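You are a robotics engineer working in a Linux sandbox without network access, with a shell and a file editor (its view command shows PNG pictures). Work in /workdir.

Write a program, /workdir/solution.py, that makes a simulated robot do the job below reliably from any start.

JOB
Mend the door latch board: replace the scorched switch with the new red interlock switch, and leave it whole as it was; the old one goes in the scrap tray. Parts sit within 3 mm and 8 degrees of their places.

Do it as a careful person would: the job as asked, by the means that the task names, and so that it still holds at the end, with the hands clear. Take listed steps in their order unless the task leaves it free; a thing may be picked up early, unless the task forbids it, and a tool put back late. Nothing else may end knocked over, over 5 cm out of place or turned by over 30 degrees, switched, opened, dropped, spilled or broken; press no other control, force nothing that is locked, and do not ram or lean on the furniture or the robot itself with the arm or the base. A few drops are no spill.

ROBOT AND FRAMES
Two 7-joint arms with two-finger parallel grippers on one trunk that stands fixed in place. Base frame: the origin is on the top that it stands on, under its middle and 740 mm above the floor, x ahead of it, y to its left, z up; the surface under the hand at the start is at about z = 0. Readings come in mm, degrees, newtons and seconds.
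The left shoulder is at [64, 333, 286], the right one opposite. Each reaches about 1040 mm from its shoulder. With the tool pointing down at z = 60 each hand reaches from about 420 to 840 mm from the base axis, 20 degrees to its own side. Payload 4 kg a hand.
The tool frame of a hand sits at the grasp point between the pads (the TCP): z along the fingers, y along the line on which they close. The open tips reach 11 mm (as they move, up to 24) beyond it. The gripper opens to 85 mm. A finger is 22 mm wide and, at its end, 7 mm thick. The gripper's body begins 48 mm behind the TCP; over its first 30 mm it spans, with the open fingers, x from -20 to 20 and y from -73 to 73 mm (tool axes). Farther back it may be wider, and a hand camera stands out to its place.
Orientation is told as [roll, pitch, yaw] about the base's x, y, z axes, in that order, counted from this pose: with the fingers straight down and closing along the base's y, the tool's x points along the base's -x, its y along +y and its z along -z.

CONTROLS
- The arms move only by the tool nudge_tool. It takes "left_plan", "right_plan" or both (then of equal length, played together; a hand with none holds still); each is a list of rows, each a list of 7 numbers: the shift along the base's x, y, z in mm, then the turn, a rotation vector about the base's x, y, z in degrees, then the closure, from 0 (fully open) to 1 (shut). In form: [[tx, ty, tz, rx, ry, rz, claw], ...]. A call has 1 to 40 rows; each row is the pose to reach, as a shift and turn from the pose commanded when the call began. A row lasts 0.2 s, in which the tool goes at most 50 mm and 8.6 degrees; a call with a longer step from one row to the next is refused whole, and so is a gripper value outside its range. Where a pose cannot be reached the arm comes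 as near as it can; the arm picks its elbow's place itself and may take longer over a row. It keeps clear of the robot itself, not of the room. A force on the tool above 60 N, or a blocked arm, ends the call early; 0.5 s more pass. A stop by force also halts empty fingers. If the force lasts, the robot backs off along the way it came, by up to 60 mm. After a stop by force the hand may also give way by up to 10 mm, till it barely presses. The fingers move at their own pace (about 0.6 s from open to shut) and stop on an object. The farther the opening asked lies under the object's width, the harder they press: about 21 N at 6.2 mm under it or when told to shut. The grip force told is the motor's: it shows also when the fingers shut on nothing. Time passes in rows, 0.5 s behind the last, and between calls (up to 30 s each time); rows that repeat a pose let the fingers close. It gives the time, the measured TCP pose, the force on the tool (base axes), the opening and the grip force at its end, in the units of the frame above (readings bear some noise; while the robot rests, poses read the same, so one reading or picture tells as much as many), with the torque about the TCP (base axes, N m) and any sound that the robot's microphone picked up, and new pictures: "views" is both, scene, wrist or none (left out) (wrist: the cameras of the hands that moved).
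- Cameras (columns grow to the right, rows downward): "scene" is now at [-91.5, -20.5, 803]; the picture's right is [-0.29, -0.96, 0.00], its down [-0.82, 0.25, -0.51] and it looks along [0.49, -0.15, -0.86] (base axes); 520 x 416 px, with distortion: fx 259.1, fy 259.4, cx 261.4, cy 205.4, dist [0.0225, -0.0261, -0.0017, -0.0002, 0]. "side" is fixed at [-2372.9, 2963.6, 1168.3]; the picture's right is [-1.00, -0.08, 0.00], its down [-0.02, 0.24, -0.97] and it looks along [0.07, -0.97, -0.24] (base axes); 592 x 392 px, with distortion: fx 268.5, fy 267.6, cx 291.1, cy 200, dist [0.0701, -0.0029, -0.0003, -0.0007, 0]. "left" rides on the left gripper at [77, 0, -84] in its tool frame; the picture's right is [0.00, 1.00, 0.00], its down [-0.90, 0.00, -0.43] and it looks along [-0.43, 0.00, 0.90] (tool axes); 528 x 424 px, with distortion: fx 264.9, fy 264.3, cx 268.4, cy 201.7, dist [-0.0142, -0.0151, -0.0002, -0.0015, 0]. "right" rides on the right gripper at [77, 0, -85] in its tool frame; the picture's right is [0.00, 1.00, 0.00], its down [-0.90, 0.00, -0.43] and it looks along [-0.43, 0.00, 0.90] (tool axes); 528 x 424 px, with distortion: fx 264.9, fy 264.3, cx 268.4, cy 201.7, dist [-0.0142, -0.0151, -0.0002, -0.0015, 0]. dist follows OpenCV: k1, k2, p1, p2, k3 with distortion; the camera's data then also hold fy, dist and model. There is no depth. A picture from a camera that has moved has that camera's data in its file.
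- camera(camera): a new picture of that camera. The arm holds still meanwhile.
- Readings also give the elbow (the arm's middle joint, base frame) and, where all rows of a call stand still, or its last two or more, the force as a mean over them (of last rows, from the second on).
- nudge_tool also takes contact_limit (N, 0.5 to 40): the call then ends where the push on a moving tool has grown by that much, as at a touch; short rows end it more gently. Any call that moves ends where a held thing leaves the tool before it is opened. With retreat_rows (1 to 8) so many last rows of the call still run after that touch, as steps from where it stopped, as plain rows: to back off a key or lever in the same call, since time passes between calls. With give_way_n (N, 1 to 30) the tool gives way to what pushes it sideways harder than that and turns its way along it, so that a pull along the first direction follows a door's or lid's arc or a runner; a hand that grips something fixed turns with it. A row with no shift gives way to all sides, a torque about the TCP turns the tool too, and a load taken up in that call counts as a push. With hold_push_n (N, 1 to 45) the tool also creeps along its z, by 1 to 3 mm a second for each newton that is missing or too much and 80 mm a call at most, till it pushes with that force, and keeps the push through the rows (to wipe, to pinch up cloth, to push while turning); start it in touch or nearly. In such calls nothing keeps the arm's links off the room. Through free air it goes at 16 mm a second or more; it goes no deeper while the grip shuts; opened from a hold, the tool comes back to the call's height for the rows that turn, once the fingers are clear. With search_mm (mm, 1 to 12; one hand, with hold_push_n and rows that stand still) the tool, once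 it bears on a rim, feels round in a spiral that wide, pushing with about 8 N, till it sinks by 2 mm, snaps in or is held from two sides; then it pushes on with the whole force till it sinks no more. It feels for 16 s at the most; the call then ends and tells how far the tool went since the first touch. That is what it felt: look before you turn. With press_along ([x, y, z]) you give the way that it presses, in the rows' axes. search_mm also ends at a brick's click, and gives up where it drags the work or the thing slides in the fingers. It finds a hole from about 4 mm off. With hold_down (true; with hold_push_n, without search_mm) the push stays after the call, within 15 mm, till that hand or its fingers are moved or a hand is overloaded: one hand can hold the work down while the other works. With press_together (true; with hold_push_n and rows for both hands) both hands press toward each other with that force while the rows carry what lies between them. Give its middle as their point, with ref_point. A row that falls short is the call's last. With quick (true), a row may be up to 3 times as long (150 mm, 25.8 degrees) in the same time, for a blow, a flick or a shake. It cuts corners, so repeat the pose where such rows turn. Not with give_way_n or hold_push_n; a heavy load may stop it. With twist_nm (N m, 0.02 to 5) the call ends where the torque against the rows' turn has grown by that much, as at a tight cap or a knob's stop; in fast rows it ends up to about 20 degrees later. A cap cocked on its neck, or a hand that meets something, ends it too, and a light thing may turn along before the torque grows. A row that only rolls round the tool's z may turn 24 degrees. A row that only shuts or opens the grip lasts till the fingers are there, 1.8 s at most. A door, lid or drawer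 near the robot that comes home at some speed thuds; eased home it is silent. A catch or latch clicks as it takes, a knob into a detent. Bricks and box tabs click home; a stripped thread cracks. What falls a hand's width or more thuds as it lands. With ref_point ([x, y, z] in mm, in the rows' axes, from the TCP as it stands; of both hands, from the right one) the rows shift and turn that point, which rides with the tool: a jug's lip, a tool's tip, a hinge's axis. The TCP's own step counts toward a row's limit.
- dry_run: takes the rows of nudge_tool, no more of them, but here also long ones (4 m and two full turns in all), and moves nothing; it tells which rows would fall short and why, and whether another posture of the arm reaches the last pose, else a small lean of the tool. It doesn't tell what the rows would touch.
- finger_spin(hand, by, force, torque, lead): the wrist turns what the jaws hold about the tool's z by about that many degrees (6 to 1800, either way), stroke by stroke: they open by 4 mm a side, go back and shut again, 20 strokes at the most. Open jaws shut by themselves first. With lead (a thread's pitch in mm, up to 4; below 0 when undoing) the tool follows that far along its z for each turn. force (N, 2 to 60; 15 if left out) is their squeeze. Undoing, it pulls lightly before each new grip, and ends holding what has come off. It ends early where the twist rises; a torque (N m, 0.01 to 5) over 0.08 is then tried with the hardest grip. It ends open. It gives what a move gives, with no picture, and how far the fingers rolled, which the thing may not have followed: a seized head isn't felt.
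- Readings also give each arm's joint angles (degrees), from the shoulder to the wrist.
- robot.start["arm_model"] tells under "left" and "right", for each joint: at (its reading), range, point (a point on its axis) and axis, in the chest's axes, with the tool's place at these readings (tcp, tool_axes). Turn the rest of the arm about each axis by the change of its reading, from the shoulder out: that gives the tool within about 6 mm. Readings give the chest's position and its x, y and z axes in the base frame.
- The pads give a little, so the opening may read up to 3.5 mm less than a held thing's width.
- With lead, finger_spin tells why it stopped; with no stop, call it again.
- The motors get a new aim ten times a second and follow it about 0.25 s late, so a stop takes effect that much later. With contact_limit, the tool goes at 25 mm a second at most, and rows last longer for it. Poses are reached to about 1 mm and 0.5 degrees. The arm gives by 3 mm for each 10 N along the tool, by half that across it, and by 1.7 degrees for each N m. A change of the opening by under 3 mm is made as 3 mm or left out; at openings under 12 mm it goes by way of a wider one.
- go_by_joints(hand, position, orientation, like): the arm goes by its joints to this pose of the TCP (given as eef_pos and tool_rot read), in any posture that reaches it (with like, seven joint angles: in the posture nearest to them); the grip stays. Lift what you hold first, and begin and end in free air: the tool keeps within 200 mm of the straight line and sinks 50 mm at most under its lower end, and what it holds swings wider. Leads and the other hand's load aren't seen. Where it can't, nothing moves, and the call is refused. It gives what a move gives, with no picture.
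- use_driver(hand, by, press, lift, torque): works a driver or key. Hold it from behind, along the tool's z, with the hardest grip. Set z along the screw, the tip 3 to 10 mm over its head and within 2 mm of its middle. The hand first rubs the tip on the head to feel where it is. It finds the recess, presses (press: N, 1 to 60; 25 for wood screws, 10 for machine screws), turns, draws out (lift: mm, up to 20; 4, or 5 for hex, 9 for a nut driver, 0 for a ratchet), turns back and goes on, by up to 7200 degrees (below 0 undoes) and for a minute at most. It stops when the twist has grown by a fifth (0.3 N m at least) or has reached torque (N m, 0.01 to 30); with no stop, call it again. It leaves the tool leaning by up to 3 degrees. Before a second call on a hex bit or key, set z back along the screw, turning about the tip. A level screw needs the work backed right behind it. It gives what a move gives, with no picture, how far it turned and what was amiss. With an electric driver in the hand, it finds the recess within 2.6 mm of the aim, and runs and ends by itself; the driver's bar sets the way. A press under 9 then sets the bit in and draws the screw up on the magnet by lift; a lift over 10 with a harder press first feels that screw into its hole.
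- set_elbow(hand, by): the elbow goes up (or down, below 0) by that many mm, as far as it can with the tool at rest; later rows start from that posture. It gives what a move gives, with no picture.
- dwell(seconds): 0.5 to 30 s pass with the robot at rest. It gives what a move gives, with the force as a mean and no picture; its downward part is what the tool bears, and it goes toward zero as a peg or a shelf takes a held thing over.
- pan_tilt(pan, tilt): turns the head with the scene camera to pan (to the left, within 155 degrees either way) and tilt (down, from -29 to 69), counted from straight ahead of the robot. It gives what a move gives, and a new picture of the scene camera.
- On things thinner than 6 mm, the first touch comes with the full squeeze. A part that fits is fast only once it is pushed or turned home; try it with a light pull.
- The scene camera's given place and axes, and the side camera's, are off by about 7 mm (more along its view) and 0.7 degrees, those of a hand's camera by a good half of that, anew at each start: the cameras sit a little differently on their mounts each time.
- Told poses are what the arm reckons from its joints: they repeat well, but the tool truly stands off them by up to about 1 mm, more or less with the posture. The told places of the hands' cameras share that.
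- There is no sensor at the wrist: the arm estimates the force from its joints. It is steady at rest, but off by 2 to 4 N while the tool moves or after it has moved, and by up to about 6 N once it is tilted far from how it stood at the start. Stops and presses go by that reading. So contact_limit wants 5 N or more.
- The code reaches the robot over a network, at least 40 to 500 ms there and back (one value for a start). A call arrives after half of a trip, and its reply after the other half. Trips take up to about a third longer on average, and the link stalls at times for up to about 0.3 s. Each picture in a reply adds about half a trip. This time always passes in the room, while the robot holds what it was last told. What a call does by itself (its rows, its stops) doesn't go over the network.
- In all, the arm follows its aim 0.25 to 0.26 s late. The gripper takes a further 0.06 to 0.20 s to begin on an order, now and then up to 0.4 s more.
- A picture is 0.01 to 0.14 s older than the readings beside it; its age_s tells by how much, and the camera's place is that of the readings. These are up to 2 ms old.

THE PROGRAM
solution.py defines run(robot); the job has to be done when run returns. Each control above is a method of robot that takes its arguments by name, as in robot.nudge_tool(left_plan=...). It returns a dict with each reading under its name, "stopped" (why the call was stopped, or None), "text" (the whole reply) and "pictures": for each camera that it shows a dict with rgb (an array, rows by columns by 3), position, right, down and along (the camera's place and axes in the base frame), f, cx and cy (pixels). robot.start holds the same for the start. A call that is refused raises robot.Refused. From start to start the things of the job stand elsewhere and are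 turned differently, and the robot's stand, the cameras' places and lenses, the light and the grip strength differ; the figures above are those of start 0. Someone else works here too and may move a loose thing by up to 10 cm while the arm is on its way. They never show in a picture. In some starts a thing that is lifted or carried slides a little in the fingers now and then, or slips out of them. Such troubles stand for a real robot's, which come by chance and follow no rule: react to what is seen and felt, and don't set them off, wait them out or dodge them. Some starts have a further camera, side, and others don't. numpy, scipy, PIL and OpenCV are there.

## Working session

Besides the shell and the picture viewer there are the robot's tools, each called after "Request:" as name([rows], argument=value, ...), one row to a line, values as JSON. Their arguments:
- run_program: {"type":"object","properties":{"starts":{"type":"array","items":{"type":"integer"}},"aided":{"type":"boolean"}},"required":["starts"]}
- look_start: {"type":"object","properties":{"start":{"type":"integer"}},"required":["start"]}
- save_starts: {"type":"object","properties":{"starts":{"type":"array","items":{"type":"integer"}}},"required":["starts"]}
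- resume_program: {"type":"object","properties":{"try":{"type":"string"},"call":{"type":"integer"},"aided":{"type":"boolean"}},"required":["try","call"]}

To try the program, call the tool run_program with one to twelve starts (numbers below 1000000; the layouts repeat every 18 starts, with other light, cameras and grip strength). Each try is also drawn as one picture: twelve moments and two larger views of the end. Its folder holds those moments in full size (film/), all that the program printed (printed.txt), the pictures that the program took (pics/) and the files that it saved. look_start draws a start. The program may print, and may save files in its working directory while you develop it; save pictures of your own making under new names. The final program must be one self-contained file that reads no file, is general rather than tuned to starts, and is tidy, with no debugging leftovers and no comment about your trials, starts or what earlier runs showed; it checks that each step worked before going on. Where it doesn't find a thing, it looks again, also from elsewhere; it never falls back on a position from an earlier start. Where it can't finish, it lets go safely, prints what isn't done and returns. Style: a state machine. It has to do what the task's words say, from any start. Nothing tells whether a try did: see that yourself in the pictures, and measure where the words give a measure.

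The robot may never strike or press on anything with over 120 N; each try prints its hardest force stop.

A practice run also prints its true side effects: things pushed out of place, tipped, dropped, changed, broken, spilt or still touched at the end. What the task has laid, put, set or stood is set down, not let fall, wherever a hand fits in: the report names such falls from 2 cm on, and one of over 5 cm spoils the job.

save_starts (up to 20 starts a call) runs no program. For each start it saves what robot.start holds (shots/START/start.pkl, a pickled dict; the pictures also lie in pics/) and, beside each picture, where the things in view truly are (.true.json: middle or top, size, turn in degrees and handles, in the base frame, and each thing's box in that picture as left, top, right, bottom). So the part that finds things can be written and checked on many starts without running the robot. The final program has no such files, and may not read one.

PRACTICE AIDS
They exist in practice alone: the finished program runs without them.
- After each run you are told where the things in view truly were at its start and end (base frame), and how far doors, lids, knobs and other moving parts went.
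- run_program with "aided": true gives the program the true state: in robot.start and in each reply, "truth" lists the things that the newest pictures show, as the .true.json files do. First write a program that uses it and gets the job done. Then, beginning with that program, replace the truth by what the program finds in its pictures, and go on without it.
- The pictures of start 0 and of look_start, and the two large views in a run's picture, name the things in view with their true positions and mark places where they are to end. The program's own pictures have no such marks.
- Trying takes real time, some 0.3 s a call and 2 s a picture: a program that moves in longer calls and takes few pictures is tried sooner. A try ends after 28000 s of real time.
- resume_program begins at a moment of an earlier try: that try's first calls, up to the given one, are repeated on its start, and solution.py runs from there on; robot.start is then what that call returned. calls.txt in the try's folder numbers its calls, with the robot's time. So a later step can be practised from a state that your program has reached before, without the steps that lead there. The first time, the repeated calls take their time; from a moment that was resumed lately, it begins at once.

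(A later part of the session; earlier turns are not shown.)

View /workdir/view/t.png

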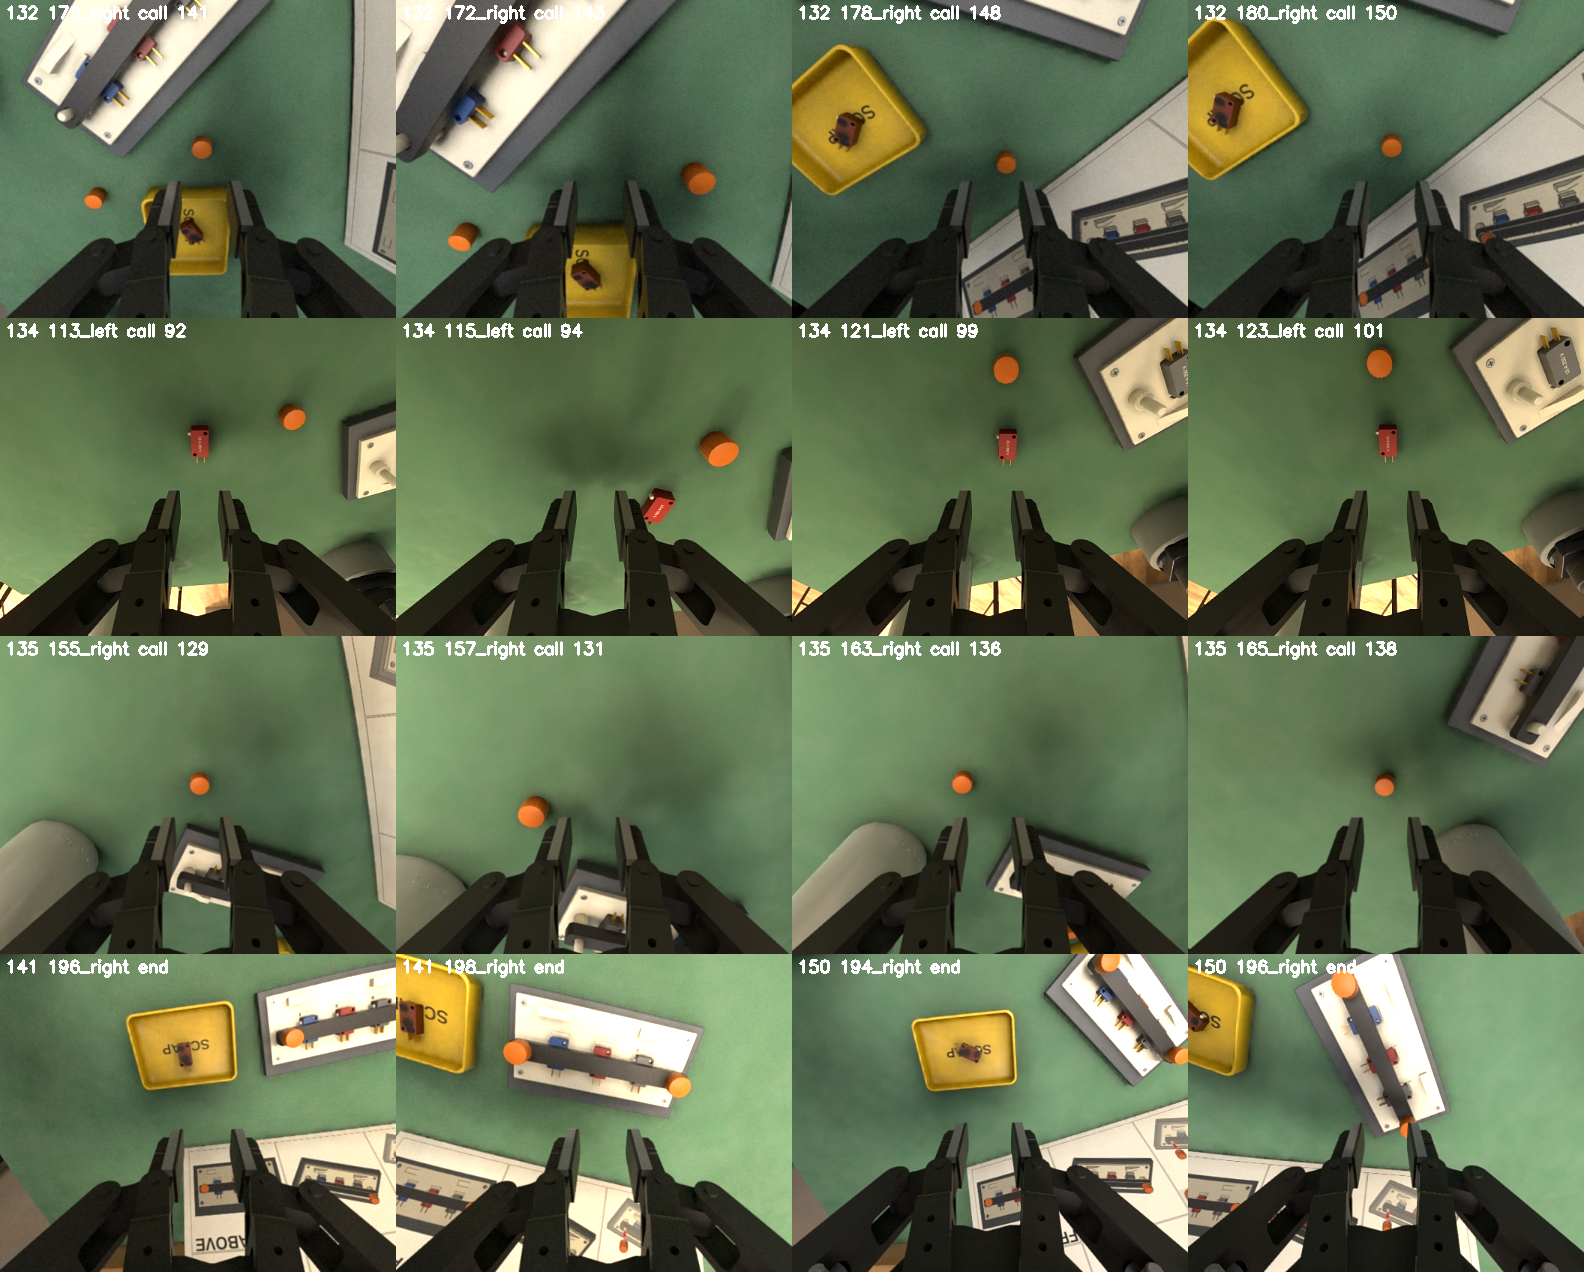

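```bash
cd /workdir && for s in 140 142 148; do echo "-- $s"; cat runs/071_start$s/printed.txt; done; python3 - <<'EOF'
import glob,cv2,numpy as np
def pic(r,k):
    f=sorted(glob.glob(f'runs/{r}/pics/*.png'))[k]
    im=cv2.resize(cv2.imread(f),(264,212)); im=np.clip(im*1.4,0,255).astype(np.uint8)
    cv2.putText(im,f'{r[-3:]} {f.split("/")[-1][:-4]}',(5,15),cv2.FONT_HERSHEY_SIMPLEX,.5,(255,255,255),2); return im
rows=[]
for r,a,n in (('071_start140',28,12),('071_start142',18,12),('071_start148',28,24)):
    for b in range(a,a+n,6): rows.append(np.hstack([pic(r,k) for k in range(b,b+6)]))
cv2.imwrite('view/t.png',np.vstack(rows))
EOF
```

```text
-- 140
FIT_SWITCH: the hand is not over the red interlock switch
The latch board is mended.
-- 142
REMOVE_BAR: the keeper bar slipped out of the fingers
The latch board is mended.
-- 148
FIT_SWITCH: the red interlock switch is not where it was
FIT_SWITCH: the red interlock switch had to be moved first
The latch board is mended.
```

View /workdir/view/t.png

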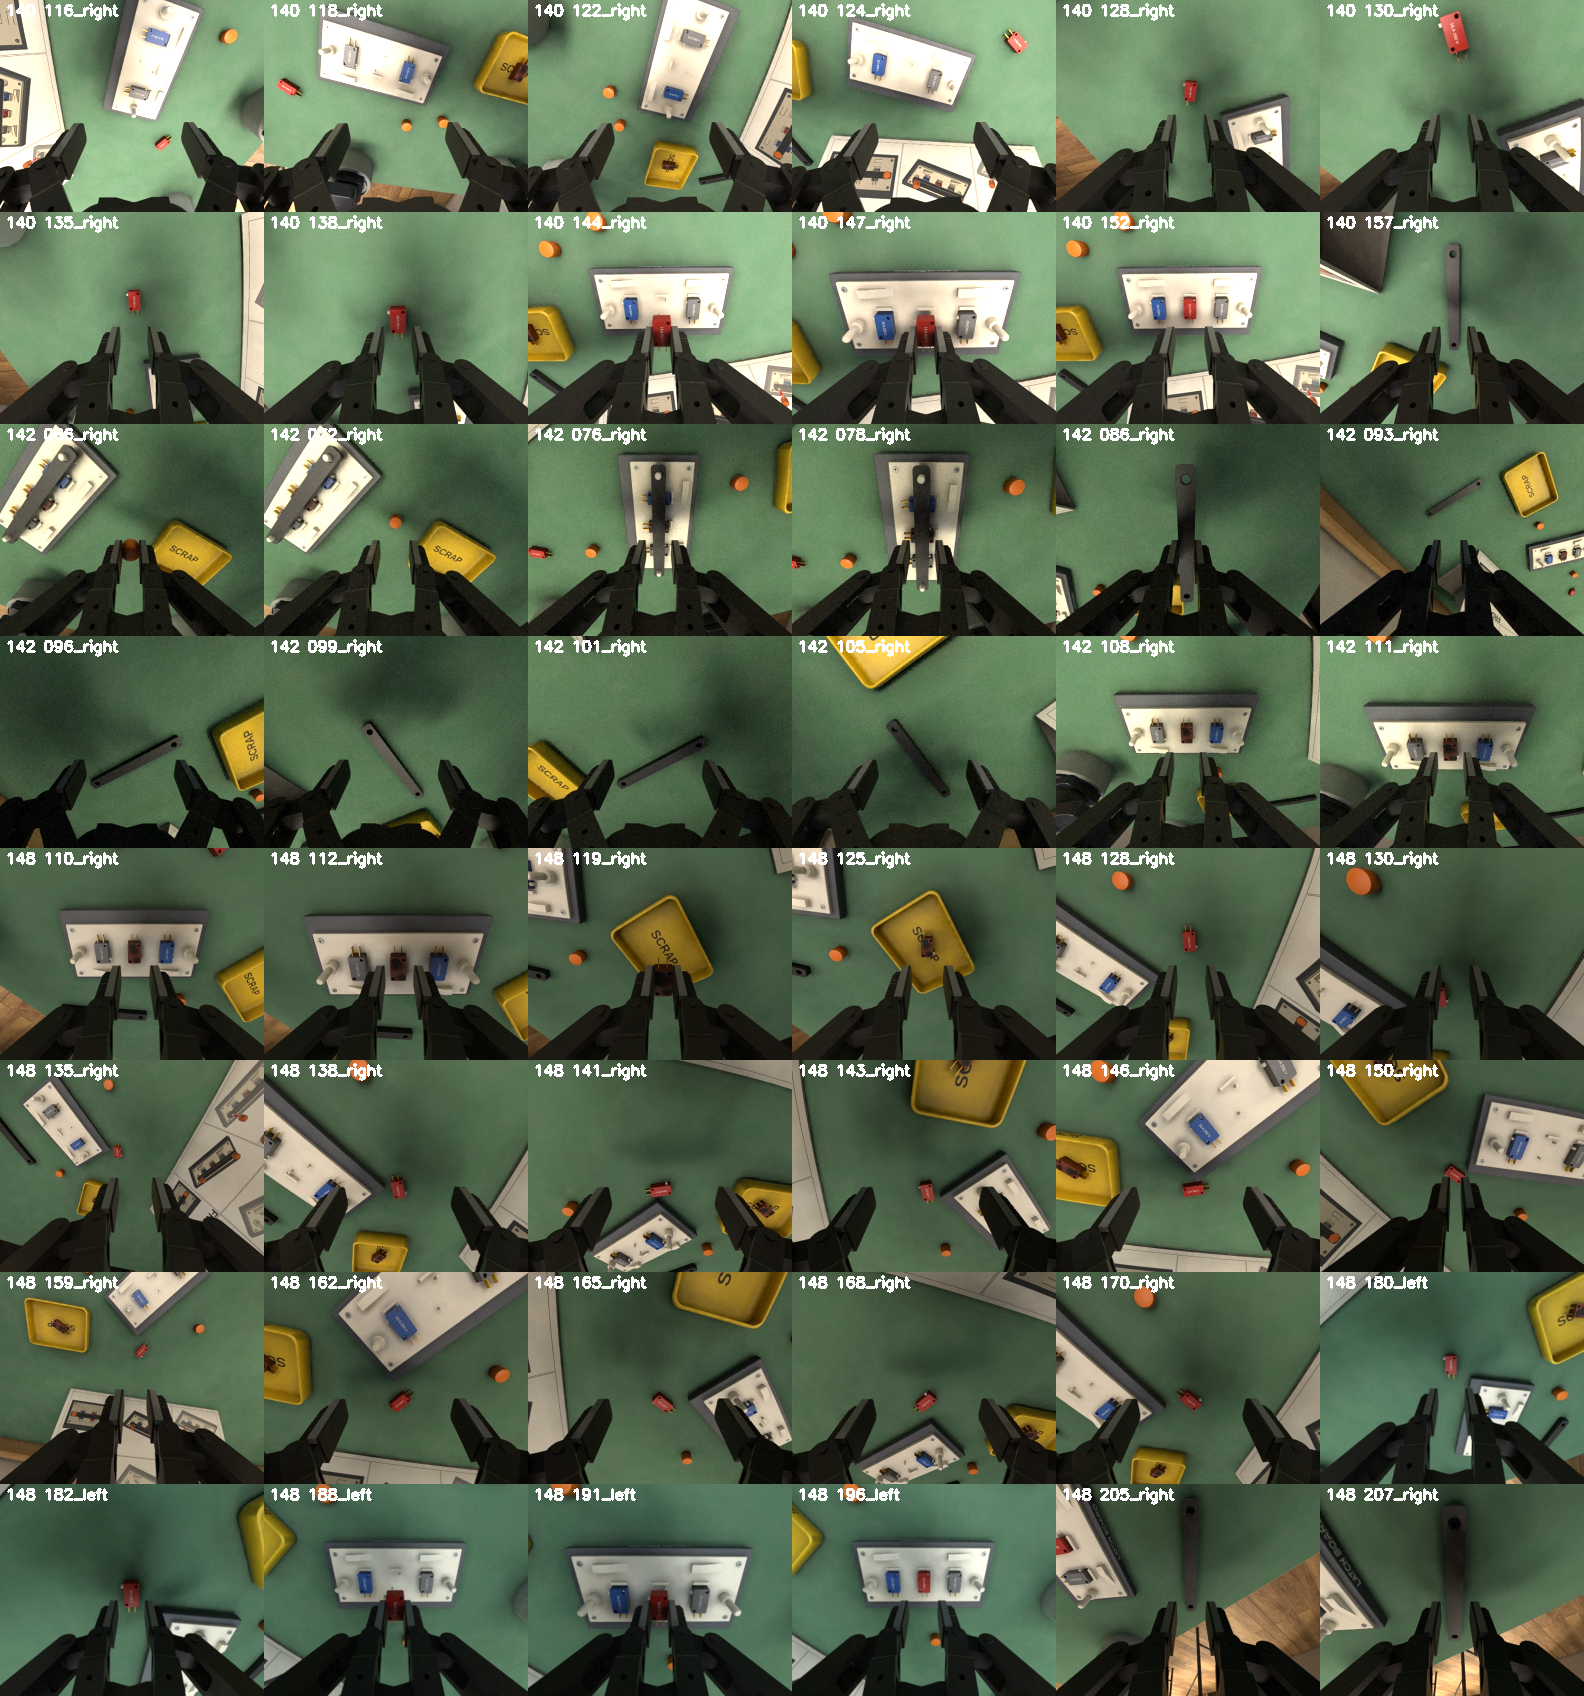

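```bash
cd /workdir && md5sum solution.py dev/final_070.py && tail -4 solution.py
```

```text
3d5d1f7e47d8015ec6ca4acace5ba2f4  solution.py
3d5d1f7e47d8015ec6ca4acace5ba2f4  dev/final_070.py


def run(robot):
    Job(robot).run()
```

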